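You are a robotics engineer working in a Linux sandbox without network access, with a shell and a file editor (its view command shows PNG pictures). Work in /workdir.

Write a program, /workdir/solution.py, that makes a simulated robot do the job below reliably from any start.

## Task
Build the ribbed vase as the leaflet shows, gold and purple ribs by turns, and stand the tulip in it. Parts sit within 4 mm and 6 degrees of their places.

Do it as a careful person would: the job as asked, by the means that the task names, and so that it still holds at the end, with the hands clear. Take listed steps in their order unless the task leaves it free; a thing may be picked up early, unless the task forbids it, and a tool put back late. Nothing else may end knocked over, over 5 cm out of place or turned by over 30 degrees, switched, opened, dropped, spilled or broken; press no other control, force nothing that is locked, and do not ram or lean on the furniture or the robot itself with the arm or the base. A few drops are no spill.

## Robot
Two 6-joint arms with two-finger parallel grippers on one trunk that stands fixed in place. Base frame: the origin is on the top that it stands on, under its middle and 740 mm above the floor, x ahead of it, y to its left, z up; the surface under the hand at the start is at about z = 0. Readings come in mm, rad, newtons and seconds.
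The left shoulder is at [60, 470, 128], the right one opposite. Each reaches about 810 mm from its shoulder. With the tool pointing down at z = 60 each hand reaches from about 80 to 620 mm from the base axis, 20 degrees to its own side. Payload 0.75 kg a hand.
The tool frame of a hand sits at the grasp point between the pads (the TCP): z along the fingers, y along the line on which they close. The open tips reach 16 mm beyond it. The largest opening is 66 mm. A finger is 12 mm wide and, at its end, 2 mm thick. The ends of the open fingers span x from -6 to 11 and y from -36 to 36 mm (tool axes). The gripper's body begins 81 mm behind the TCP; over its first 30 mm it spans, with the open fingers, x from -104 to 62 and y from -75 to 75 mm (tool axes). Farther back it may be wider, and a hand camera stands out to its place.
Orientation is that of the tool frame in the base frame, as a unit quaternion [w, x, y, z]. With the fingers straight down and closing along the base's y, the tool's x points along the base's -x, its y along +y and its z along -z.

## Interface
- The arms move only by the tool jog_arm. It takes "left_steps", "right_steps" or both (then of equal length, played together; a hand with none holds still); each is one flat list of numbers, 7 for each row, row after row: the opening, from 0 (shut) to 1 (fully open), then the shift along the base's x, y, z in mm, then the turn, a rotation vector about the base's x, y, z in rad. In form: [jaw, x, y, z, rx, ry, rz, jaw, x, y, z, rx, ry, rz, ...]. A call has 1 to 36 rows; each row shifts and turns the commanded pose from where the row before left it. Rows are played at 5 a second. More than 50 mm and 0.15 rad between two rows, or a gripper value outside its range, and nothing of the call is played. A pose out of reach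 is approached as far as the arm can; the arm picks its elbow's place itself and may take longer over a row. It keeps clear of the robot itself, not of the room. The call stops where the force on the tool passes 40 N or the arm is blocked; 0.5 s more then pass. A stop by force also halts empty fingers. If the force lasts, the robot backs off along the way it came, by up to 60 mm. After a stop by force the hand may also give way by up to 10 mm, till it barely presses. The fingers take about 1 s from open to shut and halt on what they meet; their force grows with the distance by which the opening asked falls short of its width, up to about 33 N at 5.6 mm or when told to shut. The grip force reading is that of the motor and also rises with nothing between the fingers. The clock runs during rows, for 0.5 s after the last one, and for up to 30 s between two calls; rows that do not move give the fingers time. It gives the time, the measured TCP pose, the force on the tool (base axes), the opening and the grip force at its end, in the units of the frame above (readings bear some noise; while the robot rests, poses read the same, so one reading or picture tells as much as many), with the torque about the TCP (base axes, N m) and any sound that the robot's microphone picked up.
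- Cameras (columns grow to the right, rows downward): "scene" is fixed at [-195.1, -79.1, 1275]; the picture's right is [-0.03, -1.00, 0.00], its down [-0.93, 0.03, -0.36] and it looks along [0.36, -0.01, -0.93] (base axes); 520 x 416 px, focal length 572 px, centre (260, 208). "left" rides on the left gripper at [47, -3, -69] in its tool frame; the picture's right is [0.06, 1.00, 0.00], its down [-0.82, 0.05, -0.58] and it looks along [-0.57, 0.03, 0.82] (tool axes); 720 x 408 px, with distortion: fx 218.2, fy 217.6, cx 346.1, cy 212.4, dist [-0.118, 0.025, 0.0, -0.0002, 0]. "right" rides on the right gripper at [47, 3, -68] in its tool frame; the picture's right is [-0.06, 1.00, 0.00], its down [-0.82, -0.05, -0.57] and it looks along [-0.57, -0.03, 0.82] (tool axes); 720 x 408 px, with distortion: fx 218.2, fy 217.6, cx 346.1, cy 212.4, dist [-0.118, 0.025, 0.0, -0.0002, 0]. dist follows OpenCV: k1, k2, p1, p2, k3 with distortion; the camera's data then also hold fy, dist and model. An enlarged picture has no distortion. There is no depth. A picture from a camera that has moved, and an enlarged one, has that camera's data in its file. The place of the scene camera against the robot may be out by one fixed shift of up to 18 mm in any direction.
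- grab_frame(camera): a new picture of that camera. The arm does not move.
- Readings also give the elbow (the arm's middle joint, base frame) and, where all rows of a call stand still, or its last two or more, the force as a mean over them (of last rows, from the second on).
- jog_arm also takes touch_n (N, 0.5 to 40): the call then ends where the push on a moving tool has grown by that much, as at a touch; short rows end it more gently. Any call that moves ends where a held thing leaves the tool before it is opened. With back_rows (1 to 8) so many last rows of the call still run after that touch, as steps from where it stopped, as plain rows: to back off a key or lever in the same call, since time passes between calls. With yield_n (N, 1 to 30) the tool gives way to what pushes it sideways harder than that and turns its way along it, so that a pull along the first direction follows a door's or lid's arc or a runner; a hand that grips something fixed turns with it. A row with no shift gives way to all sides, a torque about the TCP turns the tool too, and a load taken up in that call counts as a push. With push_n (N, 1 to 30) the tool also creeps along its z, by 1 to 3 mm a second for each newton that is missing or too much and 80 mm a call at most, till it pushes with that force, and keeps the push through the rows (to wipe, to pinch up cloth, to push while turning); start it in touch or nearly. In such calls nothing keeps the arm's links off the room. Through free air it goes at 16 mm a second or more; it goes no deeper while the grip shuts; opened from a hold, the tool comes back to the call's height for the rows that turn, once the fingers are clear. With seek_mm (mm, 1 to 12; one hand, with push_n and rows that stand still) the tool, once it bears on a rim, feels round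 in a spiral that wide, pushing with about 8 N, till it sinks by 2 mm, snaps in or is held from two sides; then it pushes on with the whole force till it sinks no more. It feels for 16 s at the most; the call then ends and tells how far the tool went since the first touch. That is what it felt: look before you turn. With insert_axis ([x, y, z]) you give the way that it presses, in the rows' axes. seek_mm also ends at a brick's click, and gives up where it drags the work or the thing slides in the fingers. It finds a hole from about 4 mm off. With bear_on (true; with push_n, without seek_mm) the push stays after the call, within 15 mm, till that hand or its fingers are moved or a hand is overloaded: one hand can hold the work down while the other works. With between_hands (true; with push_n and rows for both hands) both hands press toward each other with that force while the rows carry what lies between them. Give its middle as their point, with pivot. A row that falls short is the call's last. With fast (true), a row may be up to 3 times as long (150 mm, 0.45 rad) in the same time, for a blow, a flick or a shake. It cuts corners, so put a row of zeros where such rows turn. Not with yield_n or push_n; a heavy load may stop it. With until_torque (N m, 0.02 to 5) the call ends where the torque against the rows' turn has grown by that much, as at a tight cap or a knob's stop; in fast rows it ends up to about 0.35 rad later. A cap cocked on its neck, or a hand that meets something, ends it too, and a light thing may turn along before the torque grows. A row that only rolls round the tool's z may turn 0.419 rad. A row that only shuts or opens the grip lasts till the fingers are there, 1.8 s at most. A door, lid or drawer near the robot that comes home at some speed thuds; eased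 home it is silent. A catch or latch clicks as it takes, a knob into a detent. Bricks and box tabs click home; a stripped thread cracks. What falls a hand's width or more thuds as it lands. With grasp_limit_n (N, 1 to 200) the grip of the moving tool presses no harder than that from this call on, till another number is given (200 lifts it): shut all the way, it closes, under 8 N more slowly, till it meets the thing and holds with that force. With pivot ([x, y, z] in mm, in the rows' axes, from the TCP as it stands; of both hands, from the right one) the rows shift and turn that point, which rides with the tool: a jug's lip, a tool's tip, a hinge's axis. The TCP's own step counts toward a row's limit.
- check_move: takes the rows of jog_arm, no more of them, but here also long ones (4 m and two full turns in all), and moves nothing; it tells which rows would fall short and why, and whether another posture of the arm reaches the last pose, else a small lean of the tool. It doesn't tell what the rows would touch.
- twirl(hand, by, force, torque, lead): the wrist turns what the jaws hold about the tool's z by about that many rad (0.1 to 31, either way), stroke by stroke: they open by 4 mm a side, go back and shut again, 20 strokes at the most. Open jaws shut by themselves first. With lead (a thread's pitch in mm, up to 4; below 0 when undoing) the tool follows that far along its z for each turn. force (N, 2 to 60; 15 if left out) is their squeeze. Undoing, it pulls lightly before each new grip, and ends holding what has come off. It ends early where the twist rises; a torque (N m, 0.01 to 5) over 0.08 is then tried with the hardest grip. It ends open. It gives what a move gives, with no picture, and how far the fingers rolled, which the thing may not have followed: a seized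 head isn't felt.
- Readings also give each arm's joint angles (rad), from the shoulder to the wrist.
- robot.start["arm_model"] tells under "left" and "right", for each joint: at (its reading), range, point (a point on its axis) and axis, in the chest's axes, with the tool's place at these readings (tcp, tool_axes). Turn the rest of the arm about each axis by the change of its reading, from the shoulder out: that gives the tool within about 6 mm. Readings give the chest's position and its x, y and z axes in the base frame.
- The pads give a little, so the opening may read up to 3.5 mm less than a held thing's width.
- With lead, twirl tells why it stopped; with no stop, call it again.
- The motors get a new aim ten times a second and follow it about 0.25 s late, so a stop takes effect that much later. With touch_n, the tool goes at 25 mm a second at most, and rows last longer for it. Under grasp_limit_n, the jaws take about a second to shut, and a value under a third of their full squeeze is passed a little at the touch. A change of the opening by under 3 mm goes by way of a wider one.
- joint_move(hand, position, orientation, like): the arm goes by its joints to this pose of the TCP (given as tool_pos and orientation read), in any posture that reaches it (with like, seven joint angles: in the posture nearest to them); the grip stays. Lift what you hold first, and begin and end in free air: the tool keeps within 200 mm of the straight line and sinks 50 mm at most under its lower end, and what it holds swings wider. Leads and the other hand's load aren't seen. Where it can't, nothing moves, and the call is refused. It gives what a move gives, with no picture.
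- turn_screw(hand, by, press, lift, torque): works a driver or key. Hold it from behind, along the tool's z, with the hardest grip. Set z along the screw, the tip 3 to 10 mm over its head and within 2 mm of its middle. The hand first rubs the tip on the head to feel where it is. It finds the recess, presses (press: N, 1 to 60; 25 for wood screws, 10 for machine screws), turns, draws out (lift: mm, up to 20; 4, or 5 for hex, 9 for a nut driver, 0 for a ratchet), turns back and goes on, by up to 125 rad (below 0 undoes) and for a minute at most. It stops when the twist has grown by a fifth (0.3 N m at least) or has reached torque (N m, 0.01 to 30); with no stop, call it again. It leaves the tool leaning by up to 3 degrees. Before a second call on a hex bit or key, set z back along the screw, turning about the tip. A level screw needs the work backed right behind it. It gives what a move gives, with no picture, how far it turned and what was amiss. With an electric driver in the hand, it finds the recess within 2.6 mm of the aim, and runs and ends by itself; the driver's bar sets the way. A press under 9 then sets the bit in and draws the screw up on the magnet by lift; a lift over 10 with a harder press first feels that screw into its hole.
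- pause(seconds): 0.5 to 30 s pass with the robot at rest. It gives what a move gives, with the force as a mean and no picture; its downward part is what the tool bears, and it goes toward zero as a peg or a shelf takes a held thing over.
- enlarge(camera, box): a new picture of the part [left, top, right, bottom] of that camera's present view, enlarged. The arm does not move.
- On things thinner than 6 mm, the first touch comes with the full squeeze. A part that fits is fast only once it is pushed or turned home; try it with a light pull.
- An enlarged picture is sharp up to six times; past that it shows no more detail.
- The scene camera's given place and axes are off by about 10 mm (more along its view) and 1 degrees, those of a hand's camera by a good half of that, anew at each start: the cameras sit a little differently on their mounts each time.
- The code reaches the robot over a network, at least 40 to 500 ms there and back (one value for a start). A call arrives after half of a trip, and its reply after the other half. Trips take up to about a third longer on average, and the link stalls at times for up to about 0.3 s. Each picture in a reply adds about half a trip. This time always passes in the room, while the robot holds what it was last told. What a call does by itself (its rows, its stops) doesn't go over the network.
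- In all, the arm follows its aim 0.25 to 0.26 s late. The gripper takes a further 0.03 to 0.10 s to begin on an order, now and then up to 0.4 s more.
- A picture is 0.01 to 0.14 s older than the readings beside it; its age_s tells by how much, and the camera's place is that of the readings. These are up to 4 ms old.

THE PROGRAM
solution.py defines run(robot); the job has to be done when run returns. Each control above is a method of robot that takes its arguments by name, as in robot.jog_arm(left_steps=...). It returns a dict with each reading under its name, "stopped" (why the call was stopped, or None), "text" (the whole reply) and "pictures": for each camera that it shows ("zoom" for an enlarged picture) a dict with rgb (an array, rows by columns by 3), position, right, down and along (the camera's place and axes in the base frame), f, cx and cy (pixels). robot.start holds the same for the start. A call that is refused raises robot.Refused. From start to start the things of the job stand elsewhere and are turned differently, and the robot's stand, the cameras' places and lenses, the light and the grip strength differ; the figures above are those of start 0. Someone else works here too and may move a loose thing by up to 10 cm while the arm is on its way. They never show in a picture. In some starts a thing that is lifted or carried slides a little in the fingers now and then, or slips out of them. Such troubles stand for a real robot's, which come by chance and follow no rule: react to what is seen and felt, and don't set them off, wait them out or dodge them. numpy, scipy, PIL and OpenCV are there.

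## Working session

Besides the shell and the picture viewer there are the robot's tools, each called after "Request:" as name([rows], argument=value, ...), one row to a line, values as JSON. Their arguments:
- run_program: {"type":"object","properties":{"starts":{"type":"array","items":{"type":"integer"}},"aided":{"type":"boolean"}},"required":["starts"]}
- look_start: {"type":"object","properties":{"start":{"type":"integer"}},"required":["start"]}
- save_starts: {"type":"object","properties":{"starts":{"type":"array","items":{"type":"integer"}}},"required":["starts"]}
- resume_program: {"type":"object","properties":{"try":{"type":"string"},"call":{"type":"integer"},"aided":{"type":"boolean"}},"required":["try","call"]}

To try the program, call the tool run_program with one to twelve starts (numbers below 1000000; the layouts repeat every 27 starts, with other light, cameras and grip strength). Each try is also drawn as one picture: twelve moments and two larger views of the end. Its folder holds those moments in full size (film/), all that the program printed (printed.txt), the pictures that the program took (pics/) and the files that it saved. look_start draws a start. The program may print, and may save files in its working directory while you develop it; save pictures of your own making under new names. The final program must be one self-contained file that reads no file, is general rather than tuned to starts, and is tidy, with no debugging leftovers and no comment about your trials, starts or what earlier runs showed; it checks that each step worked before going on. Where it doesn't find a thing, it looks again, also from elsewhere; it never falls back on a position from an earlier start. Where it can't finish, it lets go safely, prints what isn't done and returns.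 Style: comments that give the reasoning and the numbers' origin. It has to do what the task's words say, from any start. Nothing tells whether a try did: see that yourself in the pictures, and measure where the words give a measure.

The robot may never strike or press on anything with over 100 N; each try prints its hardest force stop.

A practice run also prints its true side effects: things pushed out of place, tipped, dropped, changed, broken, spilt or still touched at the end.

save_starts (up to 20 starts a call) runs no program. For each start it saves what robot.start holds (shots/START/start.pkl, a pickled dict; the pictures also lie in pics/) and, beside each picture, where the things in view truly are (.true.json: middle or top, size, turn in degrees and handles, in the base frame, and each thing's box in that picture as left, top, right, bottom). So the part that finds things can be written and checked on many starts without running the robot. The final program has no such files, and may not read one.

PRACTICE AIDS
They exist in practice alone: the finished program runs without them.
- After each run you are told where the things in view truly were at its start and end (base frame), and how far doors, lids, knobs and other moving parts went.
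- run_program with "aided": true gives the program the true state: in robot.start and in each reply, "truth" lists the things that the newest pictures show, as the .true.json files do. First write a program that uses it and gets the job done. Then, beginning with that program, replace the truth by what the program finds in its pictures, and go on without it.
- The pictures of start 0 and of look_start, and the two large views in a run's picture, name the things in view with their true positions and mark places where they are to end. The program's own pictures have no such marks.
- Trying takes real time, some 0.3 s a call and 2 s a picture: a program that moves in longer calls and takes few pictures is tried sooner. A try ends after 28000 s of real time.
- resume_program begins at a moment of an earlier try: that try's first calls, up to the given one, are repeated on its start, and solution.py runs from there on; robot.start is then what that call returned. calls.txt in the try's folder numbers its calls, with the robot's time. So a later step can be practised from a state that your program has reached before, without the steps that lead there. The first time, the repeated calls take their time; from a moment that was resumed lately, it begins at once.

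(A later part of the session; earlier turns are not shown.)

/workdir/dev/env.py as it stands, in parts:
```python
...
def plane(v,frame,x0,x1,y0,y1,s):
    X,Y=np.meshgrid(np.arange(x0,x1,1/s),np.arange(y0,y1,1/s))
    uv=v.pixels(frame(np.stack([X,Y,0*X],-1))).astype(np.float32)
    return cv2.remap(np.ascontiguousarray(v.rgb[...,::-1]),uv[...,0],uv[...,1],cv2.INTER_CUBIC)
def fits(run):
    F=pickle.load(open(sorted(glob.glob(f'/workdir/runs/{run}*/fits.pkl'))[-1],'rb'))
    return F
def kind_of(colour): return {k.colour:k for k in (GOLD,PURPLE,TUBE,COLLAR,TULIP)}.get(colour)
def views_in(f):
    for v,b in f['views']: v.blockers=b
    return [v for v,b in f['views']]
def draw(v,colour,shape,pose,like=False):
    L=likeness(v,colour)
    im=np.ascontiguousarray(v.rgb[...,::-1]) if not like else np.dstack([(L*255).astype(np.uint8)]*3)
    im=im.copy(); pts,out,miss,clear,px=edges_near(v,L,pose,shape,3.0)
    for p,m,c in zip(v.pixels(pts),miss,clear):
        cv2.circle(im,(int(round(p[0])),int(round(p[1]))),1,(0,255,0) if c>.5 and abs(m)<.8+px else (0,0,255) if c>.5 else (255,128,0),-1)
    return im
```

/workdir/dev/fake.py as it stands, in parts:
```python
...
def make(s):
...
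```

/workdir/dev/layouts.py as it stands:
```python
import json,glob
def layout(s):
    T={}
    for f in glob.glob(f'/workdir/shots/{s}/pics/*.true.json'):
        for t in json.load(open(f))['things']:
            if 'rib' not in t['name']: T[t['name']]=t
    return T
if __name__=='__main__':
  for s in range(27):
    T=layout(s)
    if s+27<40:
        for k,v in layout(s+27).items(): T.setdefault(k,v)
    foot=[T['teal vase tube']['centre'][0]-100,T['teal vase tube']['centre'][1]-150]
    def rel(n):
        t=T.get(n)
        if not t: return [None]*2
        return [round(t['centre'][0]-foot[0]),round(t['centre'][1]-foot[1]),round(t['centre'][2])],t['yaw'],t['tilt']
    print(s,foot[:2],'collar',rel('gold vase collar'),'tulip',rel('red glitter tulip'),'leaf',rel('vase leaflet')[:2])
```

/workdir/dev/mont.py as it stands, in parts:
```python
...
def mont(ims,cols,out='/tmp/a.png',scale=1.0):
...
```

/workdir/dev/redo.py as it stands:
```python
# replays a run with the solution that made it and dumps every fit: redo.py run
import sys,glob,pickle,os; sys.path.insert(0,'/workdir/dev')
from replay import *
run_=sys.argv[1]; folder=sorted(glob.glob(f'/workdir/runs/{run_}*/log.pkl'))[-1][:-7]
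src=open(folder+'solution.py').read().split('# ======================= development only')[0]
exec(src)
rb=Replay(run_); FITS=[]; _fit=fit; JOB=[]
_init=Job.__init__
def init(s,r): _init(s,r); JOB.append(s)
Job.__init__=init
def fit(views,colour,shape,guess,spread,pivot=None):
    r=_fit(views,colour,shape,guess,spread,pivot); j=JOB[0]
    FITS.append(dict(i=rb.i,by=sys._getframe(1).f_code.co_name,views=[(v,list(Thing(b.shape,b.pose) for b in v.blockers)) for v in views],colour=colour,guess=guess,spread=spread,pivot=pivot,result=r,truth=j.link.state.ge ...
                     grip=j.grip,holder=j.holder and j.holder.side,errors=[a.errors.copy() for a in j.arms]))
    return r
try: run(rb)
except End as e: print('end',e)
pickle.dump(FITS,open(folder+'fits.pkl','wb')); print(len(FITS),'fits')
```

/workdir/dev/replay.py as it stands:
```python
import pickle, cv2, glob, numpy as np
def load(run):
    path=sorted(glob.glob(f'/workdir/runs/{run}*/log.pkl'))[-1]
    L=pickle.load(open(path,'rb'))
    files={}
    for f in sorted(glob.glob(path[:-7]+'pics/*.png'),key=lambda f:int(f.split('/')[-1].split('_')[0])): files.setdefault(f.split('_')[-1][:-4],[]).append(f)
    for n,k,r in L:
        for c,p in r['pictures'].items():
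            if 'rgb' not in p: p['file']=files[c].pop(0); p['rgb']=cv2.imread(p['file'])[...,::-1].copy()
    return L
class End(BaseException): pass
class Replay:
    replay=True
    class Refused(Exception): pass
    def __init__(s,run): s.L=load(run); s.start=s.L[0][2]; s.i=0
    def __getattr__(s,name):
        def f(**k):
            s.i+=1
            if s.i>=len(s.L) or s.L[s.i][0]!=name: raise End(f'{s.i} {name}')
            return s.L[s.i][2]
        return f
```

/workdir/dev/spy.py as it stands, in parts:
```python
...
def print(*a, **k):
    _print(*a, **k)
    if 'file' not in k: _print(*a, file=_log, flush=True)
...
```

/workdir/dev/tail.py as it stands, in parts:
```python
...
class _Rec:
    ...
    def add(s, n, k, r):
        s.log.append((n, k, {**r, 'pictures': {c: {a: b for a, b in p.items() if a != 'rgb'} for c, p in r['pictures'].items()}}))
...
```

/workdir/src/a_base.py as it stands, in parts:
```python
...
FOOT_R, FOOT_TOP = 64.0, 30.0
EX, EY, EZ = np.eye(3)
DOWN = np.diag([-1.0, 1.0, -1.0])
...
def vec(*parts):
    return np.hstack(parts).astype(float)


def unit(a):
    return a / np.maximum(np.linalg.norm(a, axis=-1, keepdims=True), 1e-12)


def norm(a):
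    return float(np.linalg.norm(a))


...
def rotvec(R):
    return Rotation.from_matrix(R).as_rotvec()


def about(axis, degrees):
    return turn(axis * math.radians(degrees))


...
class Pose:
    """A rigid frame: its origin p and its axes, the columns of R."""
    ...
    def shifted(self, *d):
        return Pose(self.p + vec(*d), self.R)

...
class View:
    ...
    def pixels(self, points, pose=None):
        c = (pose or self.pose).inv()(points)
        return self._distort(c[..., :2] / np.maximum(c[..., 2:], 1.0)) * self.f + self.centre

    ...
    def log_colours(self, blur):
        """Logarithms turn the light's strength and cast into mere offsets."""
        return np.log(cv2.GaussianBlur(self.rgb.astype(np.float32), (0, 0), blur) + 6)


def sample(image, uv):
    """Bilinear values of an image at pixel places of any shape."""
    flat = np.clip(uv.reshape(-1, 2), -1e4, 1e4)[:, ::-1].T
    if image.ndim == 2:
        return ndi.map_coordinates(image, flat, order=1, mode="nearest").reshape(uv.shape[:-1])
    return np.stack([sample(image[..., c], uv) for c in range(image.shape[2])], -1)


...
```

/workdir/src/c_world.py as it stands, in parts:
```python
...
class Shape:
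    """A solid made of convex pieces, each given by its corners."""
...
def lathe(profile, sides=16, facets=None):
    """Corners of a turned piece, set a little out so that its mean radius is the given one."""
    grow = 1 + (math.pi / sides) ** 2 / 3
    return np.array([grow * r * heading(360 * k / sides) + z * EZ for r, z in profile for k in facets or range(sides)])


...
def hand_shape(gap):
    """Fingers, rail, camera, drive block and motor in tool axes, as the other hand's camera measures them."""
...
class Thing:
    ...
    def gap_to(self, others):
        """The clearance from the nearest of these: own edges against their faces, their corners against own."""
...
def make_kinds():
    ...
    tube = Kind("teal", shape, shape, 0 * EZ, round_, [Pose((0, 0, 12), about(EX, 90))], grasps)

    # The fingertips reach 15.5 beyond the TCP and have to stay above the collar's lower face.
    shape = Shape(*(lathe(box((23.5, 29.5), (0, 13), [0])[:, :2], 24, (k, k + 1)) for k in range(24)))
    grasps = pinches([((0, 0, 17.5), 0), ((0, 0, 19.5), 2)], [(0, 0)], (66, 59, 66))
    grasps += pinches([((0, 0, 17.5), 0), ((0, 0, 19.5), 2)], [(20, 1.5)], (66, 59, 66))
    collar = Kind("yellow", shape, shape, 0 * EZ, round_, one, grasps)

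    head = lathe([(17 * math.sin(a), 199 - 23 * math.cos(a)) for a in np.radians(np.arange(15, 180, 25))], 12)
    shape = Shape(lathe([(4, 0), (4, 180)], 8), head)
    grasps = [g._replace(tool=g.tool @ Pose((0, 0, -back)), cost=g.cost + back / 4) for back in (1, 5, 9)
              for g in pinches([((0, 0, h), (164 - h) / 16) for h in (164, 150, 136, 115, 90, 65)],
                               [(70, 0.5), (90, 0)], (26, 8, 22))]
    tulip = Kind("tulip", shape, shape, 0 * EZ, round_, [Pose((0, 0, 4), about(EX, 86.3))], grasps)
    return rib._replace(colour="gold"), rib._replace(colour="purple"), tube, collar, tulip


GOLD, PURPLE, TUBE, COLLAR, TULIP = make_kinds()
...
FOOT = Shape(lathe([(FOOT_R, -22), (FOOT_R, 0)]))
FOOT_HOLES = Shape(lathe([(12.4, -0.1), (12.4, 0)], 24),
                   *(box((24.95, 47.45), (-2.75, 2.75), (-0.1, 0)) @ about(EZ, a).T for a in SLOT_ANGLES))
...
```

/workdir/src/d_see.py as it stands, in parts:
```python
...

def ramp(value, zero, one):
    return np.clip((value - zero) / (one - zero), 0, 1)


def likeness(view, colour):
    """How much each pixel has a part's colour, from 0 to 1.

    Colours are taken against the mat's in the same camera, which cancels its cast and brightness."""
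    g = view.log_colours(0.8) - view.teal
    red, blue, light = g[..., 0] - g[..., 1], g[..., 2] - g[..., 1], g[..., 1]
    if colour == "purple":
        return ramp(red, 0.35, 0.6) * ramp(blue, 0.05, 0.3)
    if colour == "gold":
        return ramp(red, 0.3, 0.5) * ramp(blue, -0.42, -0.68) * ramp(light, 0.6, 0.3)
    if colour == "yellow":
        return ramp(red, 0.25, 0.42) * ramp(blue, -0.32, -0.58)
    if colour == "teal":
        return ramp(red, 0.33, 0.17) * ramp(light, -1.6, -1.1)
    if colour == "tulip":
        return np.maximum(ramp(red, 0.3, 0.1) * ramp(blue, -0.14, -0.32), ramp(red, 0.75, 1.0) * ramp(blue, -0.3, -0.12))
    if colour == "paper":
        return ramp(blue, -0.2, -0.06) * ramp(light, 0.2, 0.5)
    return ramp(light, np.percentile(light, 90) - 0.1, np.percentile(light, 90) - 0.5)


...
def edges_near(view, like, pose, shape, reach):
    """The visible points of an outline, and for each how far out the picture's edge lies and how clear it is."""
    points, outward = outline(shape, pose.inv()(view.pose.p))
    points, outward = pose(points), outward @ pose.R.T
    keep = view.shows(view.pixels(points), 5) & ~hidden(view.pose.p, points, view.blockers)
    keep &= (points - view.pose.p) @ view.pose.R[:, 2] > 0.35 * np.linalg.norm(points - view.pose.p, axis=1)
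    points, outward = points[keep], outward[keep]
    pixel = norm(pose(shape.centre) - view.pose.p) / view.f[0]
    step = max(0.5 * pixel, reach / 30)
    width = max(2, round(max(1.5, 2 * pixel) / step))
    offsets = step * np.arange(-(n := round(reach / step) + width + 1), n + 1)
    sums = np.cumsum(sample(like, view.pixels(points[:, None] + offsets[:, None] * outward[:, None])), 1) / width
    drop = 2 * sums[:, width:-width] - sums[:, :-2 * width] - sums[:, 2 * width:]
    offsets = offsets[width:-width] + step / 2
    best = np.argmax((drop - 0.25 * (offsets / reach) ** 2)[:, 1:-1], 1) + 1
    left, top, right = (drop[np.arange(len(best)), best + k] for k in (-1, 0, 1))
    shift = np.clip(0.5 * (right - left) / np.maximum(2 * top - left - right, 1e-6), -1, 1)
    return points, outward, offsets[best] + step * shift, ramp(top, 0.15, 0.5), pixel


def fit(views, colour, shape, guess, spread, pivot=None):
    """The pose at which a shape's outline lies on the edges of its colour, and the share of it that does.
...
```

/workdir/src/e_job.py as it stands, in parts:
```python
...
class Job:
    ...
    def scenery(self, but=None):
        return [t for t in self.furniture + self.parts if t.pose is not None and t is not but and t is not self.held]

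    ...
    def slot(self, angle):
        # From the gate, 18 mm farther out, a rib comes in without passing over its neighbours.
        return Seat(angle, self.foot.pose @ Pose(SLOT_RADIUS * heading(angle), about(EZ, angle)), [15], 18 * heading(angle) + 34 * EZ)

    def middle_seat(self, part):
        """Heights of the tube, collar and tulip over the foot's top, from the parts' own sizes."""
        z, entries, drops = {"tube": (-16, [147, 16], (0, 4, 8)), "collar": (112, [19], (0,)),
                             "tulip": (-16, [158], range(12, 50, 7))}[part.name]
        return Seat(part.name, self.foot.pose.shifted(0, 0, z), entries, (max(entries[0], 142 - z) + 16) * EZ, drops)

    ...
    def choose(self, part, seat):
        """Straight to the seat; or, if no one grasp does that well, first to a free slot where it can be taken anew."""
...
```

```bash
cd /workdir && cp -r src /tmp/src_019 && python3 - <<'E'
import re
p='/workdir/src/d_see.py'; s=open(p).read()
s=s.replace('''        return ramp(red, 0.33, 0.17) * ramp(light, -1.6, -1.1)
''','''        return ramp(red, 0.33, 0.17) * ramp(blue, -0.035, -0.085) * ramp(light, -1.6, -1.1)
''')
s=s.replace('''    return points, outward, offsets[best] + step * shift, ramp(top, 0.15, 0.5), pixel
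''','''    miss = offsets[best] + step * shift
    if SHARP and reach < 3:
        # Blur lets a bright ground eat into a colour; the true edge is where the light itself is half way.
        steps = np.linspace(-SHARP, SHARP, 15) * pixel
        light = sample(view.linear, view.pixels(points[:, None] + (miss[:, None] + steps)[..., None] * outward[:, None]))
        contrast = light[:, :2].mean(1) - (ground := light[:, -2:].mean(1))
        inside = np.clip(np.einsum("nkc,nc->nk", light - ground[:, None], contrast) / ((contrast ** 2).sum(1, keepdims=True) + 1e-9), 0, 1)
        miss = miss + np.clip((inside.mean(1) - 0.5) * 15 * (steps[1] - steps[0]), -2 * pixel, 2 * pixel)
    return points, outward, miss, ramp(top, 0.15, 0.5), pixel
''')
s=s.replace('def ramp(','SHARP = 3.5\n\n\ndef ramp(')
open(p,'w').write(s)
E
cat > /tmp/ev.py <<'E'
exec(open('/workdir/dev/env.py').read())
np.set_printoptions(precision=1)
FF={'019_start5':(215,-100),'019_start21':(215,-100),'019_start8':(215,-50)}
key={"gold": "gold vase rib", "purple": "purple vase rib", "teal": "tube", "yellow": "collar", "tulip": "tulip"}
rows={}
for run in sys.argv[1:]:
    Fs=fits(run); done=set()
    for f in Fs:
        if f['by'] in('measure','measure_grip') and f['result'][1]>0.5 and f['i'] not in done:
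            done.add(f['i']); k=kind_of(f['colour']); vs=views_in(f)
            ts=[t for t in f['truth'] if key[f['colour']] in t['name']]
            if not ts: continue
            bd=[t for t in f['truth'] if 'board' in t['name']]
            F=vec(FF[run],0) if not bd else vec(bd[0]['centre'][0]-25,bd[0]['centre'][1],0)
            out=f"{run[4:]} {f['i']} {f['by'][-4:]} {f['colour']:6}"
            for name,SHARP,gam in (('like',0,1),('lin',3.5,2.2),('srgb',3.5,1)):
                for v in vs: v.linear=(v.rgb.astype(np.float32)/255)**gam
                pose,share=fit(vs,f['colour'],k.face,f['guess'],f['spread'],f['pivot'])
                c=pose(k.shape.centre); t=min(ts,key=lambda t:norm(vec(t['centre'])-F-c)); e=c-vec(t['centre'])+F
                out+=f" | {e} {share:.2f}"; rows.setdefault((name,f['by'],f['colour']),[]).append(vec(e,share))
            print(out,flush=True)
np.set_printoptions(precision=2)
for k in sorted(rows,key=lambda k:k[::-1]): a=np.array(rows[k]); print(k,len(a),'mean',a.mean(0),'sd',a.std(0)[:3])
E
OMP_NUM_THREADS=1 python3 /tmp/ev.py 019_start5 019_start21
```

```text
start5 44 grip gold   | [-0.1 -0.9  0.9] 0.80 | [ 0.  -0.4  0.4] 0.81 | [-0.  -0.5  0.4] 0.82
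start5 70 sure gold   | [-0.6 -0.8 -0.4] 0.96 | [-0.6 -0.6 -0.1] 0.99 | [-0.6 -0.6 -0.1] 0.99
start5 93 grip gold   | [-0.3  0.8 -0.4] 0.79 | [0.1 0.5 0.1] 0.78 | [0.1 0.5 0.1] 0.78
start5 119 sure gold   | [-0.5 -0.3 -0.2] 0.96 | [-0.5  0.2  0.7] 0.91 | [-0.5  0.1  0.6] 0.93
start5 145 grip gold   | [-0.1  0.7  0.5] 0.91 | [-0.2  0.5 -0. ] 0.97 | [-0.2  0.5  0.1] 0.97
start5 174 sure gold   | [0.1 0.2 1.2] 0.90 | [ 0.5 -0.2  1.3] 0.91 | [ 0.4 -0.1  1.3] 0.92
start5 201 grip gold   | [-2.6 -0.9  0.4] 0.96 | [-2.4 -1.   0.6] 0.98 | [-2.5 -1.   0.5] 0.98
start5 227 sure gold   | [0.3 0.5 0.8] 0.77 | [0.3 1.2 1.1] 0.81 | [0.4 1.2 1. ] 0.82
start5 255 grip purple | [ 0.1 -0.6 -0.2] 0.95 | [-0.1  0.1 -0.5] 0.99 | [-0.1 -0.  -0.4] 0.98
start5 282 sure purple | [-0.4  0.1  0.9] 0.99 | [-0.4 -0.   0.8] 1.00 | [-0.3 -0.   0.9] 1.00
start5 305 grip purple | [ 0.5 -0.5  0.7] 0.87 | [0.4 0.1 0.7] 0.86 | [0.5 0.  0.6] 0.86
start5 360 grip purple | [-0.1 -0.9 -0.3] 0.87 | [-0.3 -0.4 -0.3] 0.89 | [-0.3 -0.5 -0.3] 0.88
start5 421 sure purple | [-0.5 -0.4  1.5] 0.96 | [-0.5 -0.4  1.2] 0.97 | [-0.5 -0.4  1.4] 0.98
start5 447 grip purple | [-0.8 -1.9 -1.9] 0.87 | [-1.  -0.8 -1.2] 0.89 | [-0.9 -1.1 -1.5] 0.86
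start5 472 sure purple | [-1.   1.   1.3] 0.87 | [-0.9  0.7  1.2] 0.85 | [-0.9  0.7  1.3] 0.85
start5 499 grip teal   | [-0.8  0.7  0.3] 0.86 | [-0.8  1.   0.5] 0.94 | [-0.8  1.   0.5] 0.92
start5 512 grip teal   | [ 0.4 -1.2  0.7] 0.90 | [ 0.5 -1.1  0.6] 0.96 | [ 0.6 -1.1  0.5] 0.94
start5 525 grip teal   | [-0.3 -0.5  1.6] 0.87 | [-0.3 -0.2  1.5] 0.97 | [-0.3 -0.3  1.6] 0.95
start5 538 grip teal   | [-0.8 -0.2  1.5] 0.77 | [-0.6  0.1  1.6] 0.90 | [-0.7 -0.   1.5] 0.91
start5 551 grip teal   | [-0.7 -0.8  1.2] 0.92 | [-0.6 -0.6  1.3] 0.99 | [-0.6 -0.7  1.3] 0.97
start5 564 grip teal   | [-0.5 -0.3  0.9] 0.80 | [-0.4  0.1  1.1] 0.93 | [-0.6 -0.1  1. ] 0.88
start5 574 grip teal   | [-0.4 -1.8 -1.8] 0.73 | [-0.1 -1.9 -2.1] 0.92 | [ 0.1 -1.8 -2.2] 0.82
start5 587 grip teal   | [-0.  -1.   1.5] 0.93 | [-0.  -0.8  1.4] 0.98 | [ 0.  -1.   1.4] 0.98
start21 45 grip gold   | [-0.6 -1.4 -0.1] 0.92 | [-0.7 -1.2 -0.2] 0.93 | [-0.7 -1.1 -0. ] 0.93
start21 71 sure gold   | [-0.1 -0.6 -0.9] 0.94 | [-0.8 -0.3 -0.4] 0.96 | [-0.7 -0.4 -0.5] 0.97
start21 92 grip gold   | [-0.7  0.9 -0.3] 0.76 | [-0.4  0.3 -0.1] 0.76 | [-0.4  0.4  0.1] 0.76
start21 124 sure gold   | [-0.4  0.3  0.3] 0.97 | [-0.4  0.7  0.9] 0.94 | [-0.4  0.7  0.9] 0.95
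start21 150 grip gold   | [ 1.1 -0.7 -1.1] 0.92 | [ 1.3 -0.4 -1.6] 0.92 | [ 1.2 -0.4 -1.5] 0.93
start21 175 sure gold   | [ 0.2  1.  -0.2] 0.83 | [0.3 0.4 1.2] 0.84 | [0.2 0.5 1.2] 0.84
start21 200 grip gold   | [-1.8  0.1  1.3] 0.97 | [-1.8 -0.2  1.7] 0.97 | [-1.9 -0.3  1.8] 0.97
start21 226 sure gold   | [-0.5  1.   1.3] 0.82 | [-0.4  1.4  1.5] 0.81 | [-0.4  1.4  1.5] 0.81
start21 254 grip purple | [ 0.1 -0.6 -0.4] 1.00 | [ 0.1 -0.4 -1.2] 0.99 | [ 0.1 -0.5 -1.2] 0.99
start21 288 sure purple | [-0.   0.   1.1] 0.98 | [ 0.  -0.1  0.9] 0.99 | [ 0.1 -0.1  0.9] 0.99
start21 311 grip purple | [-0.3 -0.2  1. ] 0.92 | [-0.5  0.1  1. ] 0.91 | [-0.4  0.1  1. ] 0.91
start21 356 sure purple | [ 0.1 -1.1  1.7] 0.95 | [ 0.  -1.1  1.3] 0.98 | [ 0.  -1.1  1.4] 0.98
start21 381 grip purple | [-1.2 -1.1 -0.2] 0.95 | [-1.1 -0.2  0.3] 0.95 | [-1.1 -0.3  0.1] 0.95
start21 404 sure purple | [-1.2  0.9  1.2] 0.89 | [-1.2  0.3  1. ] 0.89 | [-1.1  0.4  1.1] 0.89
start21 429 grip teal   | [-0.5  0.4 -0.1] 0.83 | [-0.6  0.2 -0.6] 0.89 | [-0.6  0.2 -0.6] 0.86
start21 465 sure teal   | [-0.6 -0.  -4.6] 0.75 | [ 0.1 -0.  -3.8] 0.85 | [ 0.3  0.4 -3.7] 0.85
start21 472 sure yellow | [ 0.3 -0.3 -0.3] 0.90 | [ 0.1 -0.4 -0.4] 0.87 | [ 0.1 -0.4 -0.3] 0.87
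start21 492 grip yellow | [-0.7 -1.4 -0.1] 0.75 | [-0.6 -1.8 -0.4] 0.76 | [-0.6 -1.8 -0.3] 0.75
start21 514 sure yellow | [-1.   0.2  0.3] 0.71 | [-1.   0.2  0.3] 0.73 | [-1.1  0.2  0.3] 0.72
start21 520 sure tulip  | [ 0.8  1.9 -0.1] 0.85 | [-0.  0.  1.] 0.87 | [0.1 0.2 0.9] 0.88
start21 540 grip tulip  | [-0.  -0.4  2. ] 0.83 | [-0.1 -0.2  2.2] 0.97 | [-0.1 -0.2  2.2] 0.97
start21 567 sure tulip  | [ 0.2 -1.3  1.5] 0.65 | [ 0.2 -0.7  1.6] 0.82 | [ 0.7 -0.5  1.4] 0.77
('like', 'measure', 'gold') 8 mean [-0.18  0.18  0.23  0.89] sd [0.33 0.64 0.73]
('lin', 'measure', 'gold') 8 mean [-0.19  0.35  0.79  0.9 ] sd [0.45 0.68 0.65]
('srgb', 'measure', 'gold') 8 mean [-0.2   0.34  0.74  0.9 ] sd [0.43 0.69 0.66]
('like', 'measure_grip', 'gold') 8 mean [-0.64 -0.18  0.15  0.88] sd [1.05 0.85 0.73]
('lin', 'measure_grip', 'gold') 8 mean [-0.51 -0.24  0.11  0.89] sd [1.08 0.61 0.86]
('srgb', 'measure_grip', 'gold') 8 mean [-0.57 -0.24  0.18  0.89] sd [1.09 0.6  0.83]
('like', 'measure', 'purple') 6 mean [-0.53  0.09  1.29  0.94] sd [0.48 0.71 0.26]
('lin', 'measure', 'purple') 6 mean [-0.49 -0.11  1.04  0.95] sd [0.44 0.55 0.19]
('srgb', 'measure', 'purple') 6 mean [-0.47 -0.09  1.17  0.95] sd [0.45 0.58 0.2 ]
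('like', 'measure_grip', 'purple') 7 mean [-0.25 -0.83 -0.19  0.92] sd [0.55 0.51 0.86]
('lin', 'measure_grip', 'purple') 7 mean [-0.35 -0.21 -0.17  0.93] sd [0.52 0.32 0.82]
('srgb', 'measure_grip', 'purple') 7 mean [-0.34 -0.31 -0.26  0.92] sd [0.51 0.38 0.84]
('like', 'measure', 'teal') 1 mean [-0.59 -0.04 -4.63  0.75] sd [0. 0. 0.]
('lin', 'measure', 'teal') 1 mean [ 0.09 -0.   -3.83  0.85] sd [0. 0. 0.]
('srgb', 'measure', 'teal') 1 mean [ 0.31  0.41 -3.7   0.85] sd [0. 0. 0.]
('like', 'measure_grip', 'teal') 9 mean [-0.4  -0.51  0.66  0.84] sd [0.37 0.74 1.02]
('lin', 'measure_grip', 'teal') 9 mean [-0.34 -0.35  0.58  0.94] sd [0.39 0.8  1.17]
('srgb', 'measure_grip', 'teal') 9 mean [-0.32 -0.41  0.57  0.92] sd [0.45 0.78 1.17]
('like', 'measure', 'tulip') 2 mean [0.5  0.28 0.7  0.75] sd [0.29 1.6  0.84]
('lin', 'measure', 'tulip') 2 mean [ 0.09 -0.33  1.3   0.85] sd [0.1  0.34 0.28]
('srgb', 'measure', 'tulip') 2 mean [ 0.37 -0.13  1.15  0.82] sd [0.29 0.33 0.29]
('like', 'measure_grip', 'tulip') 1 mean [-0.02 -0.39  2.04  0.83] sd [0. 0. 0.]
('lin', 'measure_grip', 'tulip') 1 mean [-0.08 -0.18  2.24  0.97] sd [0. 0. 0.]
('srgb', 'measure_grip', 'tulip') 1 mean [-0.07 -0.19  2.17  0.97] sd [0. 0. 0.]
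('like', 'measure', 'yellow') 2 mean [-0.36 -0.04 -0.01  0.8 ] sd [0.62 0.23 0.32]
('lin', 'measure', 'yellow') 2 mean [-0.48 -0.1  -0.05  0.8 ] sd [0.56 0.26 0.35]
('srgb', 'measure', 'yellow') 2 mean [-0.51 -0.11  0.01  0.8 ] sd [0.58 0.27 0.31]
('like', 'measure_grip', 'yellow') 1 mean [-0.68 -1.43 -0.07  0.75] sd [0. 0. 0.]
('lin', 'measure_grip', 'yellow') 1 mean [-0.63 -1.84 -0.36  0.76] sd [0. 0. 0.]
('srgb', 'measure_grip', 'yellow') 1 mean [-0.6  -1.79 -0.31  0.75] sd [0. 0. 0.]
```

```bash
cd /workdir && python3 - <<'E'
import pickle,numpy as np
np.set_printoptions(precision=1,suppress=True,linewidth=200)
for run,h,a,b in (('019_start5','right',486,513),('019_start21','right',138,153)):
    L=pickle.load(open(f'/workdir/runs/{run}/log.pkl','rb'))
    for i in range(a,b):
        n,k,r=L[i]
        print(i,n[:5],k.get('camera',[x[:5] for x in k]),round(r.get('time_s',0)),np.array(r.get(h+'_tool_pos',0)),[ (t['name'][:5],t['centre']) for t in r.get('truth',[]) if t['centre'][2]>100 and 'leaf' not in t['name']] if n!='jog_arm' else '')
E
```

```text
486 jog_a ['right'] 1232 [199.2 -95.1 283.4] 
487 jog_a ['right'] 1240 [ 219.2 -100.4  335.5] 
488 grab_ right 0 0 [('teal ', [216.0, -97.0, 264.0])]
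489 jog_a ['left_'] 1247 [ 219.5 -100.8  336.3] 
490 grab_ left 0 0 [('teal ', [216.0, -97.0, 265.0])]
491 enlar left 0 0 [('teal ', [216.0, -97.0, 265.0])]
492 jog_a ['left_'] 1256 [ 219.7 -101.2  336.7] 
493 grab_ left 0 0 [('teal ', [217.0, -97.0, 265.0])]
494 enlar left 0 0 [('teal ', [217.0, -97.0, 265.0])]
495 grab_ left 0 0 [('teal ', [217.0, -97.0, 265.0])]
496 enlar left 0 0 [('teal ', [217.0, -97.0, 265.0])]
497 grab_ right 0 0 [('teal ', [217.0, -97.0, 265.0])]
498 enlar right 0 0 [('teal ', [217.0, -98.0, 265.0])]
499 jog_a ['left_'] 1266 [ 219.9 -101.8  337.1] 
500 jog_a ['right'] 1269 [ 220.1 -100.5  335.2] 
501 grab_ right 0 0 [('teal ', [216.0, -96.0, 264.0])]
502 jog_a ['left_'] 1278 [ 219.9 -100.4  335.7] 
503 grab_ left 0 0 [('teal ', [215.0, -95.0, 265.0])]
504 enlar left 0 0 [('teal ', [215.0, -95.0, 265.0])]
505 jog_a ['left_'] 1285 [ 219.9 -100.4  336.2] 
506 grab_ left 0 0 [('teal ', [215.0, -95.0, 265.0])]
507 enlar left 0 0 [('teal ', [215.0, -95.0, 265.0])]
508 grab_ left 0 0 [('teal ', [215.0, -95.0, 265.0])]
509 enlar left 0 0 [('teal ', [215.0, -95.0, 265.0])]
510 grab_ right 0 0 [('teal ', [215.0, -95.0, 265.0])]
511 enlar right 0 0 [('teal ', [215.0, -95.0, 265.0])]
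512 jog_a ['left_'] 1296 [ 220.1 -100.6  336.7] 
138 jog_a ['right'] 339 [266.3 -74.6 118.6] 
139 grab_ right 0 0 [('gold ', [267.0, -72.0, 115.0])]
140 jog_a ['left_'] 348 [266.1 -74.3 119.8] 
141 grab_ left 0 0 [('gold ', [267.0, -72.0, 116.0])]
142 enlar left 0 0 [('gold ', [267.0, -72.0, 117.0])]
143 jog_a ['left_'] 356 [265.8 -74.5 120.5] 
144 grab_ left 0 0 [('gold ', [267.0, -72.0, 117.0])]
145 enlar left 0 0 [('gold ', [267.0, -72.0, 117.0])]
146 grab_ left 0 0 [('gold ', [267.0, -72.0, 117.0])]
147 enlar left 0 0 [('gold ', [267.0, -72.0, 117.0])]
148 grab_ right 0 0 [('gold ', [267.0, -72.0, 117.0])]
149 enlar right 0 0 [('gold ', [267.0, -72.0, 117.0])]
150 jog_a ['left_'] 365 [265.8 -74.4 121.6] 
151 jog_a ['right'] 368 [266.2 -75.3 122.4] 
152 jog_a ['right'] 370 [250.1 -82.4 113.5] 
```

```bash
cd /workdir && python3 - <<'E'
p='/workdir/src/d_see.py'; s=open(p).read()
s=s.replace('SHARP = 3.5\n\n\n','').replace('if SHARP and reach < 3:','if reach < 3:').replace('np.linspace(-SHARP, SHARP, 15)','np.linspace(-3.5, 3.5, 15)')
s=s.replace('light = sample(view.linear, view.pixels(points[:, None] + (miss[:, None] + steps)[..., None] * outward[:, None]))',
 'light = sample(view.rgb.astype(np.float32), view.pixels(points[:, None] + (miss[:, None] + steps)[..., None] * outward[:, None])) ** 2.2')
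open(p,'w').write(s)
E
cat > /tmp/s.py <<'E'
exec(open('/workdir/dev/env.py').read())
import os
if os.path.exists('/tmp/a.png'): os.remove('/tmp/a.png')
ims=[]
for spec in sys.argv[1:]:
    run,i=spec.split(':'); f=[f for f in fits(run) if f['i']==int(i)]; f=max(f,key=lambda f:f['result'][1])
    k=kind_of(f['colour']); sh=k.face if k else FOOT_HOLES
    pose,share=fit(views_in(f),f['colour'],sh,f['guess'],f['spread'],f['pivot']); print(spec,pose.p,share)
    for v in views_in(f):
        for l in (False,True): ims.append(draw(v,f['colour'],sh,pose,l))
mont(ims,2,scale=float(os.environ.get('SC',0.75)))
E
python3 /tmp/s.py 019_start21:465 019_start21:567
```

```text
019_start21:465 [ 1.8  1.4 10.2] 0.8536585365853658
019_start21:567 [-1.7  1.1 20.1] 0.8240740740740741
```

View /tmp/a.png

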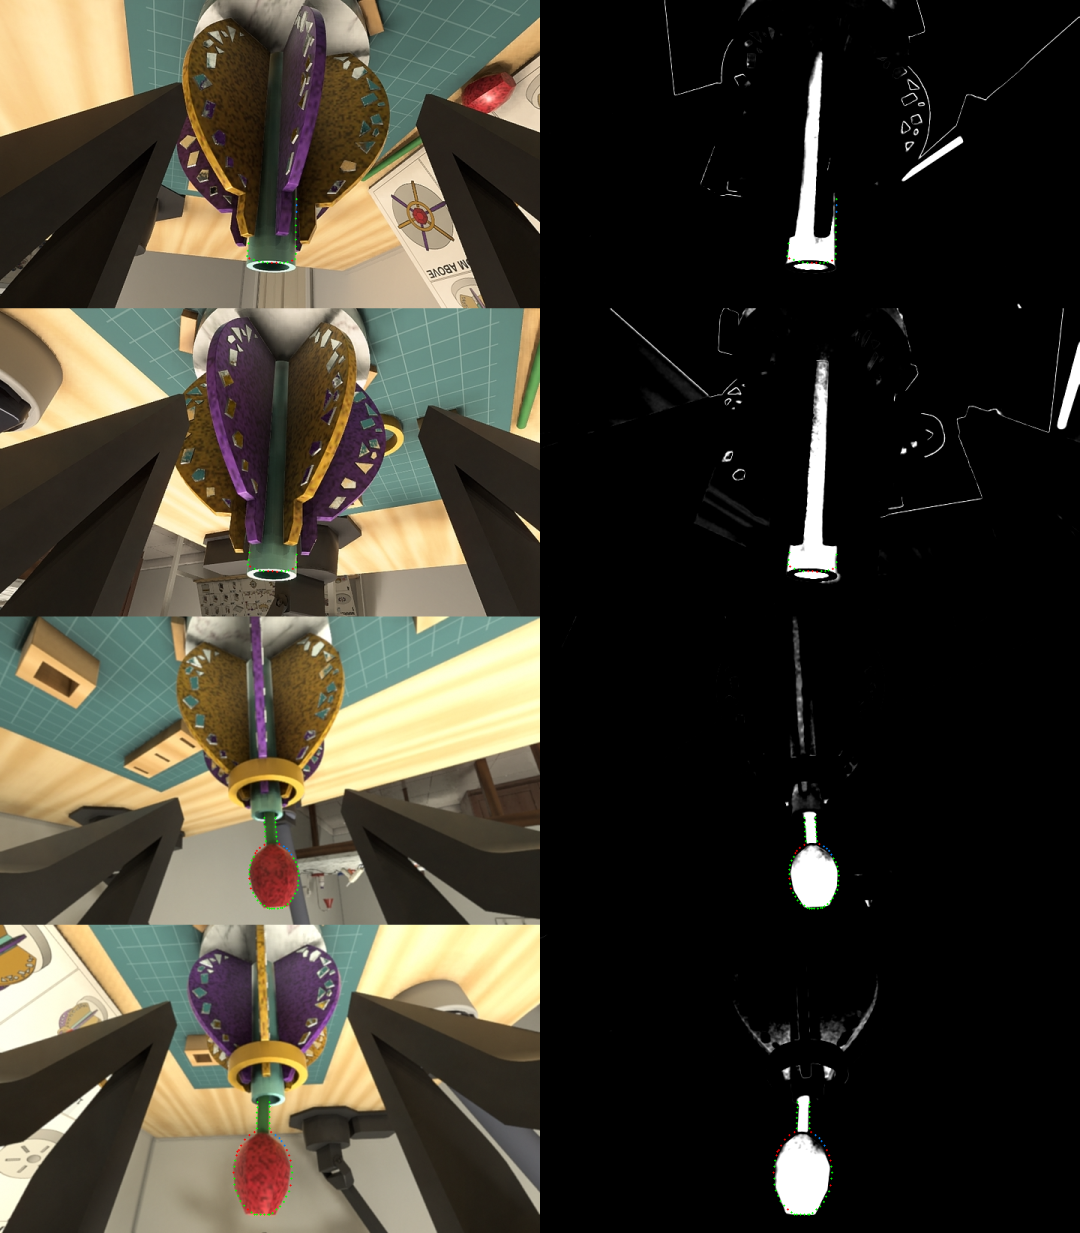

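```bash
cd /workdir && python3 - <<'E'
p='/workdir/src/d_see.py'; s=open(p).read()
s=s.replace('''        return ramp(red, 0.33, 0.17) * ramp(blue, -0.035, -0.085) * ramp(light, -1.6, -1.1)
''','''        # The tube is a little greener than the mat; its lit rim is far paler.
        return ramp(red, 0.33, 0.17) * np.maximum(ramp(blue, -0.035, -0.085) * ramp(light, -1.6, -1.1), ramp(light, 0.55, 0.75))
''')
open(p,'w').write(s)
E
cat > /tmp/h.py <<'E'
exec(open('/workdir/dev/env.py').read())
ims=[]
for i in (540,567,520):
    f=max([f for f in fits('019_start21') if f['i']==i],key=lambda f:f['result'][1])
    pose,share=fit(views_in(f),'tulip',TULIP.face,f['guess'],f['spread'],f['pivot'])
    for v in views_in(f):
        ax=pose.R[:,2]; c=pose((0,0,200)); side=unit(np.cross(ax,c-v.pose.p)); print(i,np.degrees(np.arccos(ax@unit(c-v.pose.p))))
        fr=Pose(pose.p,np.column_stack([side,ax,np.cross(side,ax)]))
        im=plane(v,fr,-25,25,160,235,6)
        for z in range(160,235,10): cv2.line(im,(0,(z-160)*6),(300,(z-160)*6),(255,255,0),1); cv2.putText(im,str(z),(0,(z-160)*6+12),0,.4,(255,0,0))
        for x in (-20,-10,0,10,20): cv2.line(im,((x+25)*6,0),((x+25)*6,450),(255,255,0),1)
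        ims.append(im)
mont(ims,6,scale=.85)
f=[f for f in fits('019_start21') if f['i']==465][0]; print(fit(views_in(f),'teal',TUBE.face,f['guess'],f['spread'],f['pivot'])[0].p)
print([t for t in f['truth'] if 'tulip' in t['name'] or 'tube' in t['name']])
E
rm -f /tmp/a.png; python3 /tmp/h.py
```

```text
540 98.29874717915376
540 78.17168761314738
567 98.34225105637981
567 99.71429207987059
520 69.89855894333127
520 48.35414357394739
[ 1.5  0.8 14.1]
[{'name': 'teal vase tube', 'centre': [216.0, -100.0, 93.0], 'size': [24.0, 24.0, 158.0], 'yaw': 0.0, 'tilt': 0, 'foot_top_z': [14.0, 172.0]}, {'name': 'red glitter tulip', 'centre': [394.0, -174.0, 11.0], 'size': [34.0, 34.0, 222.0], 'yaw': -8.0, 'tilt': 86, 'foot_top_z': [-20.0, 42.0]}]
```

View /tmp/a.png

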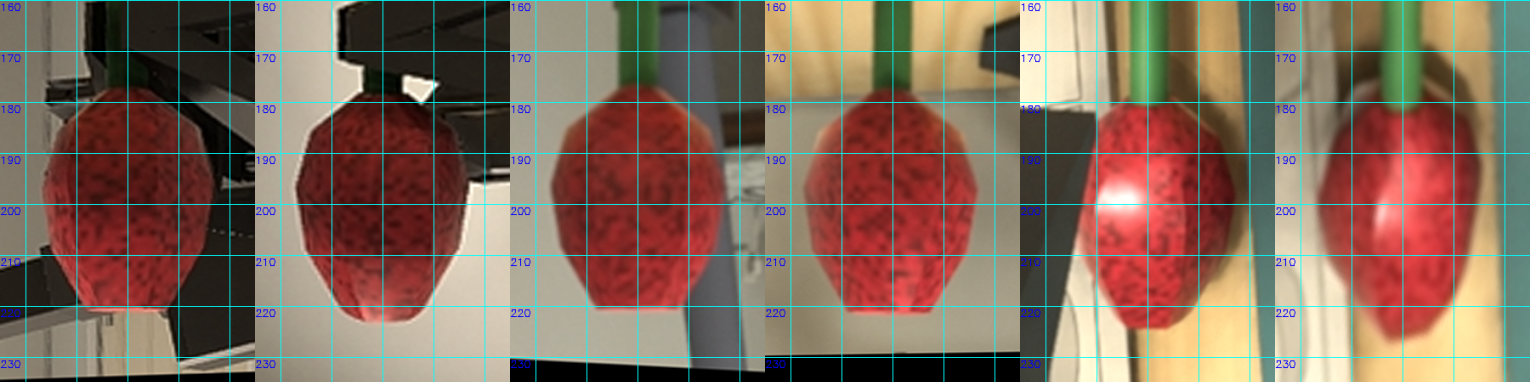

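```bash
cd /workdir && python3 - <<'E'
p='/workdir/src/c_world.py'; s=open(p).read()
s=s.replace('''head = lathe([(17 * math.sin(a), 199 - 23 * math.cos(a)) for a in np.radians(np.arange(15, 180, 25))], 12)''','''head = lathe([(5, 178.5), (14, 187), (17, 198), (15, 209), (8, 222)], 12)''')
open(p,'w').write(s)
p='/workdir/dev/redo.py'; s=open(p).read()
s=s.replace("try: run(rb)","_choose=Job.choose\ndef choose(*a):\n    if rb.i>=len(rb.L)-1: raise End('log')\n    return _choose(*a)\nJob.choose=choose\ntry: run(rb)")
open(p,'w').write(s)
E
(OMP_NUM_THREADS=1 python3 dev/redo.py 019_start8 > /tmp/redo8.txt 2>&1 &)
cat > /tmp/t.py <<'E'
import sys; sys.argv=sys.argv[:1]; __name__='x'
exec(open('/workdir/dev/fake.py').read())
job,F=make(5)
for part,angle in zip(job.parts,(270,30,150,90,330,210)): part.pose=job.slot(angle).pose
tube=job.parts[6]; things=job.scenery(tube); seat=job.middle_seat(tube)
for tilt in (30,45,60,75,90):
  for d,back in ((8,0),(8,4),(8,8),(5,4),(5,8),(12,8),(3,4),(1,4)):
    out=[]
    for flip in (0,180):
        tool=Pose((0,0,158-d),about(EY,tilt)@DOWN@about(EZ,flip))@Pose((0,0,-back))
        for drop in (4,8):
            r=[Thing(hand_shape(34),(seat.pose@sp@tool).shifted(drop*EZ)).gap_to(things) for sp in TUBE.spins[:4]]
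            out.append(f'{min(r):5.1f}..{max(r):4.1f}')
    print(tilt,d,back,*out)
E
OMP_NUM_THREADS=1 python3 /tmp/t.py
```

```text
30 8 0  -2.0..-0.2  -0.3.. 0.1  -2.5..-1.5  -2.5..-0.2
30 8 4  -2.1..-0.2   0.5.. 1.8  -1.4..-0.2  -1.4.. 0.8
30 8 8   0.0.. 2.1   3.5.. 4.0  -2.0..-0.2   0.0.. 2.0
30 5 4  -0.5.. 1.0   3.5.. 3.5  -1.4.. 0.3  -0.5.. 3.0
30 5 8   2.7.. 3.5   6.0.. 7.0  -1.0.. 1.3   3.0.. 3.0
30 12 8  -1.4..-0.2   0.0.. 2.1  -2.2..-0.2  -2.0..-0.2
30 3 4   1.5.. 2.4   5.2.. 5.5  -1.4.. 1.6   1.3.. 4.0
30 1 4   3.5.. 3.5   6.8.. 7.5  -0.5.. 3.0   2.9.. 4.2
45 8 0  -1.4..-0.6   0.4.. 2.0  -2.5..-1.0  -2.5..-0.8
45 8 4  -0.4..-0.1   2.1.. 3.7  -2.0..-0.2  -1.4.. 1.0
45 8 8   1.0.. 2.0   5.0.. 5.0  -1.4..-0.2  -0.7.. 2.2
45 5 4   1.2.. 2.7   4.9.. 5.2  -1.4.. 0.5  -0.5.. 3.0
45 5 8   4.0.. 4.0   7.4.. 8.0  -1.4.. 1.3   2.3.. 4.8
45 12 8  -2.0..-0.2   1.0.. 2.0  -1.4..-0.6  -1.4..-0.2
45 3 4   3.1.. 4.6   6.8.. 7.2  -1.1.. 1.4   1.5.. 3.5
45 1 4   4.9.. 5.2   8.7.. 9.1  -0.5.. 3.0   2.9.. 4.5
60 8 0  -0.8..-0.2   2.8.. 3.0  -2.2..-1.4  -1.7..-1.1
60 8 4   0.6.. 0.9   4.4.. 4.9  -1.6..-0.6  -1.6.. 0.1
60 8 8   2.3.. 2.7   6.3.. 6.4  -1.4..-0.2  -0.5.. 1.3
60 5 4   3.4.. 3.9   7.4.. 7.4  -1.6..-0.2   0.5.. 1.3
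60 5 8   5.3.. 5.4   9.2.. 9.4  -0.6.. 0.6   2.3.. 3.8
60 12 8  -1.3..-0.2   2.3.. 2.7  -2.4..-0.2  -1.4..-0.2
60 3 4   5.4.. 5.9   9.4.. 9.4  -1.1.. 0.6   2.5.. 3.0
60 1 4   7.4.. 7.4  11.3..11.4   0.5.. 1.3   4.0.. 4.5
75 8 0  -1.1.. 0.3   2.3.. 2.8  -2.2..-0.2  -1.4..-0.2
75 8 4   0.1.. 0.6   3.9.. 4.1  -2.5..-1.3  -1.1..-0.2
75 8 8   1.7.. 2.3   5.2.. 6.2  -2.1..-0.2  -0.1.. 0.5
75 5 4   2.9.. 3.1   5.7.. 6.1  -1.5..-0.2   1.7.. 1.8
75 5 8   4.2.. 5.3   7.6.. 8.2  -1.0..-0.0   2.8.. 2.9
75 12 8  -1.4..-0.2   1.7.. 2.3  -2.2..-1.1  -2.1..-0.2
75 3 4   4.8.. 5.1   7.7.. 7.7  -0.2.. 0.3   3.6.. 3.8
75 1 4   5.7.. 6.1   9.7.. 9.7   1.7.. 1.8   5.6.. 5.8
90 8 0  -1.2..-0.2   0.3.. 1.3  -2.5..-1.4  -1.4..-0.1
90 8 4  -1.0.. 0.1   1.3.. 3.0  -2.1..-0.8  -1.4.. 0.1
90 8 8  -0.2.. 1.1   2.7.. 4.4  -2.3..-1.1  -1.1..-0.2
90 5 4   0.5.. 2.0   2.9.. 5.5  -1.7..-0.1   0.5.. 0.6
90 5 8   2.0.. 3.8   4.5.. 5.4  -1.4..-0.5   1.0.. 1.7
90 12 8  -1.5..-0.9  -0.2.. 1.1  -3.0..-2.3  -2.3..-1.1
90 3 4   2.2.. 3.9   4.6.. 6.3  -1.0.. 0.1   1.7.. 2.4
90 1 4   2.9.. 5.5   6.5.. 7.1   0.5.. 0.6   2.9.. 3.7
```

```bash
cd /workdir && cat > /tmp/f.py <<'E'
exec(open('/workdir/dev/env.py').read())
_lk=likeness
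def likeness(view,colour):
    if colour!='marble': return _lk(view,colour)
    g = view.log_colours(0.8) - view.teal
    red, blue, light = g[..., 0] - g[..., 1], g[..., 2] - g[..., 1], g[..., 1]
    return ramp(red,0.12,0.25)*ramp(blue,-0.36,-0.24)*ramp(light,-0.7,-0.3)
FF={'019_start5':(215,-100),'019_start21':(215,-100),'019_start8':(215,-50)}
RIM=Shape(lathe([(FOOT_R, -22), (FOOT_R, 0)],48))
ims=[]
for run in sys.argv[1:]:
    for f in fits(run):
        if f['by']=='measure_foot' or (f['by']=='measure' and f['colour'] in('gold','purple') and norm(f['guess'].p[:2])<50):
            vs=views_in(f)
            if f['by']=='measure':
                vs=[v.whole for v in vs]
                for v,z in zip(vs,views_in(f)): v.blockers=[b for b in z.blockers if abs(b.shape.radius-FOOT.radius)>.01]+[Thing(GOLD.shape,f['result'][0])]
            g=Pose((0,0,30)); a,sa=fit(vs,'marble',RIM,g,(1.5,1.5,.1,.1,.1,.1)); b,sb=fit(vs,'holes',FOOT_HOLES,a,(.7,.7,.1,.1,.1,1))
            t=[np.array(t['centre'][:2])-FF[run] for n in ('foot','board') for t in f['truth'] if n in t['name']]
            print(run[4:],f['i'],f['by'],'rim',a.p[:2],round(sa,2),'holes',b.p[:2],round(np.degrees(rotvec(b.R))[2],1),round(sb,2),'true',t[0],t[1]-[25,0])
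            if f['i'] in (143,149,174,421,304): ims+=[draw(vs[0],'marble',RIM,a,l) for l in (0,1)]
mont(ims,2,scale=.9)
E
rm -f /tmp/a.png; OMP_NUM_THREADS=1 python3 /tmp/f.py 019_start5 019_start21
```

```text
start5 43 measure_foot rim [-0.4 -0.3] 0.71 holes [-0.1 -0.1] 0.0 0.86 true [0. 0.] [0. 0.]
start5 70 measure rim [0.3 0.9] 0.83 holes [0.2 0.9] 0.2 0.92 true [0. 1.] [0. 0.]
start5 144 measure_foot rim [-0.   0.3] 0.72 holes [0.1 0.3] 0.2 0.81 true [0. 1.] [0. 0.]
start5 174 measure rim [0.2 1.3] 0.83 holes [0.4 1.1] 0.4 0.86 true [1. 1.] [0. 0.]
start5 199 measure_foot rim [0.7 0.8] 0.93 holes [0.3 0.8] 0.4 0.97 true [1. 1.] [0. 0.]
start5 227 measure rim [-0.2 -0.8] 0.66 holes [ 0.2 -0.3] -0.1 0.81 true [1. 1.] [0. 0.]
start5 254 measure_foot rim [ 0.5 -0.3] 0.78 holes [ 0.6 -0.1] -0.0 0.22 true [1. 1.] [0. 0.]
start5 282 measure rim [-0.3 -0.3] 0.71 holes [0.3 0.2] 0.8 0.55 true [1. 1.] [0. 0.]
start5 304 measure_foot rim [0.2 0.2] 0.91 holes [0.4 0.4] 0.0 0.1 true [1. 1.] [0. 0.]
start5 359 measure_foot rim [0.  0.1] 0.97 holes [0.1 0.3] -0.0 0.05 true [1. 1.] [0. 0.]
start5 421 measure rim [-0.4  1.4] 0.77 holes [-0.2  1.1] 0.5 0.42 true [1. 2.] [0. 1.]
start5 446 measure_foot rim [0.2 0.5] 0.93 holes [0.2 0.5] 0.0 0.0 true [1. 2.] [0. 1.]
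start5 472 measure rim [0.2 2.5] 0.92 holes [0.1 2.4] -0.0 0.02 true [0. 2.] [0. 1.]
start5 498 measure_foot rim [-0.3  0.7] 0.83 holes [-0.3  0.6] -0.0 0.0 true [0. 2.] [0. 1.]
start5 511 measure_foot rim [-0.5  0.9] 0.86 holes [-0.4  0.8] 0.0 0.05 true [0. 2.] [0. 1.]
start5 524 measure_foot rim [-0.5  0.8] 0.81 holes [-0.4  0.6] 0.0 0.02 true [0. 2.] [0. 1.]
start5 537 measure_foot rim [-0.4  0.7] 0.79 holes [-0.4  0.6] 0.0 0.02 true [0. 2.] [0. 1.]
start5 550 measure_foot rim [-0.5  0.8] 0.83 holes [-0.5  0.7] 0.0 0.0 true [0. 2.] [0. 1.]
start5 563 measure_foot rim [-0.3  0.8] 0.77 holes [-0.3  0.7] 0.0 0.05 true [0. 2.] [0. 1.]
start5 573 measure_foot rim [-0.5  0.8] 0.82 holes [-0.6  0.7] 0.0 0.08 true [0. 2.] [0. 1.]
start5 586 measure_foot rim [-0.6  0.8] 0.85 holes [-0.6  0.5] 0.0 0.05 true [0. 2.] [0. 1.]
start21 44 measure_foot rim [-0.  -0.2] 0.98 holes [-0.3 -0. ] -0.0 0.83 true [0. 0.] [0. 0.]
start21 71 measure rim [0.3 1.2] 0.78 holes [0.3 1.1] 0.3 0.85 true [0. 1.] [0. 0.]
start21 149 measure_foot rim [0.2 0.2] 0.87 holes [0.  0.5] -0.0 0.54 true [0. 1.] [0. 0.]
start21 175 measure rim [0.3 0.3] 0.84 holes [0.4 0.1] -0.3 0.87 true [1. 0.] [0. 0.]
start21 198 measure_foot rim [ 0.7 -0.2] 0.9 holes [ 0.2 -0.1] -0.5 0.94 true [1. 0.] [0. 0.]
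start21 226 measure rim [ 0.3 -1.1] 0.62 holes [ 0.5 -1. ] -0.3 0.83 true [ 1. -1.] [0. 0.]
start21 252 measure_foot rim [ 0.5 -1.1] 0.74 holes [ 0.7 -0.9] -0.2 0.75 true [ 1. -1.] [0. 0.]
start21 288 measure rim [-0.6 -0.6] 0.53 holes [-0.1 -0.5] 0.3 0.6 true [1. 0.] [0. 0.]
start21 310 measure_foot rim [ 0.4 -0.8] 0.87 holes [ 0.4 -0.9] -0.1 0.12 true [1. 0.] [0. 0.]
start21 356 measure rim [ 0.5 -0. ] 0.74 holes [ 0.5 -0.1] 0.1 0.4 true [1. 0.] [0. 0.]
start21 380 measure_foot rim [ 0.7 -0.5] 0.96 holes [ 0.7 -0.5] 0.0 0.0 true [1. 0.] [0. 0.]
start21 404 measure rim [1.3 1.5] 0.87 holes [1.2 1.5] -0.0 0.0 true [1. 1.] [0. 0.]
start21 428 measure_foot rim [0.5 0.5] 0.82 holes [0.5 0.5] -0.0 0.0 true [1. 1.] [0. 0.]
```

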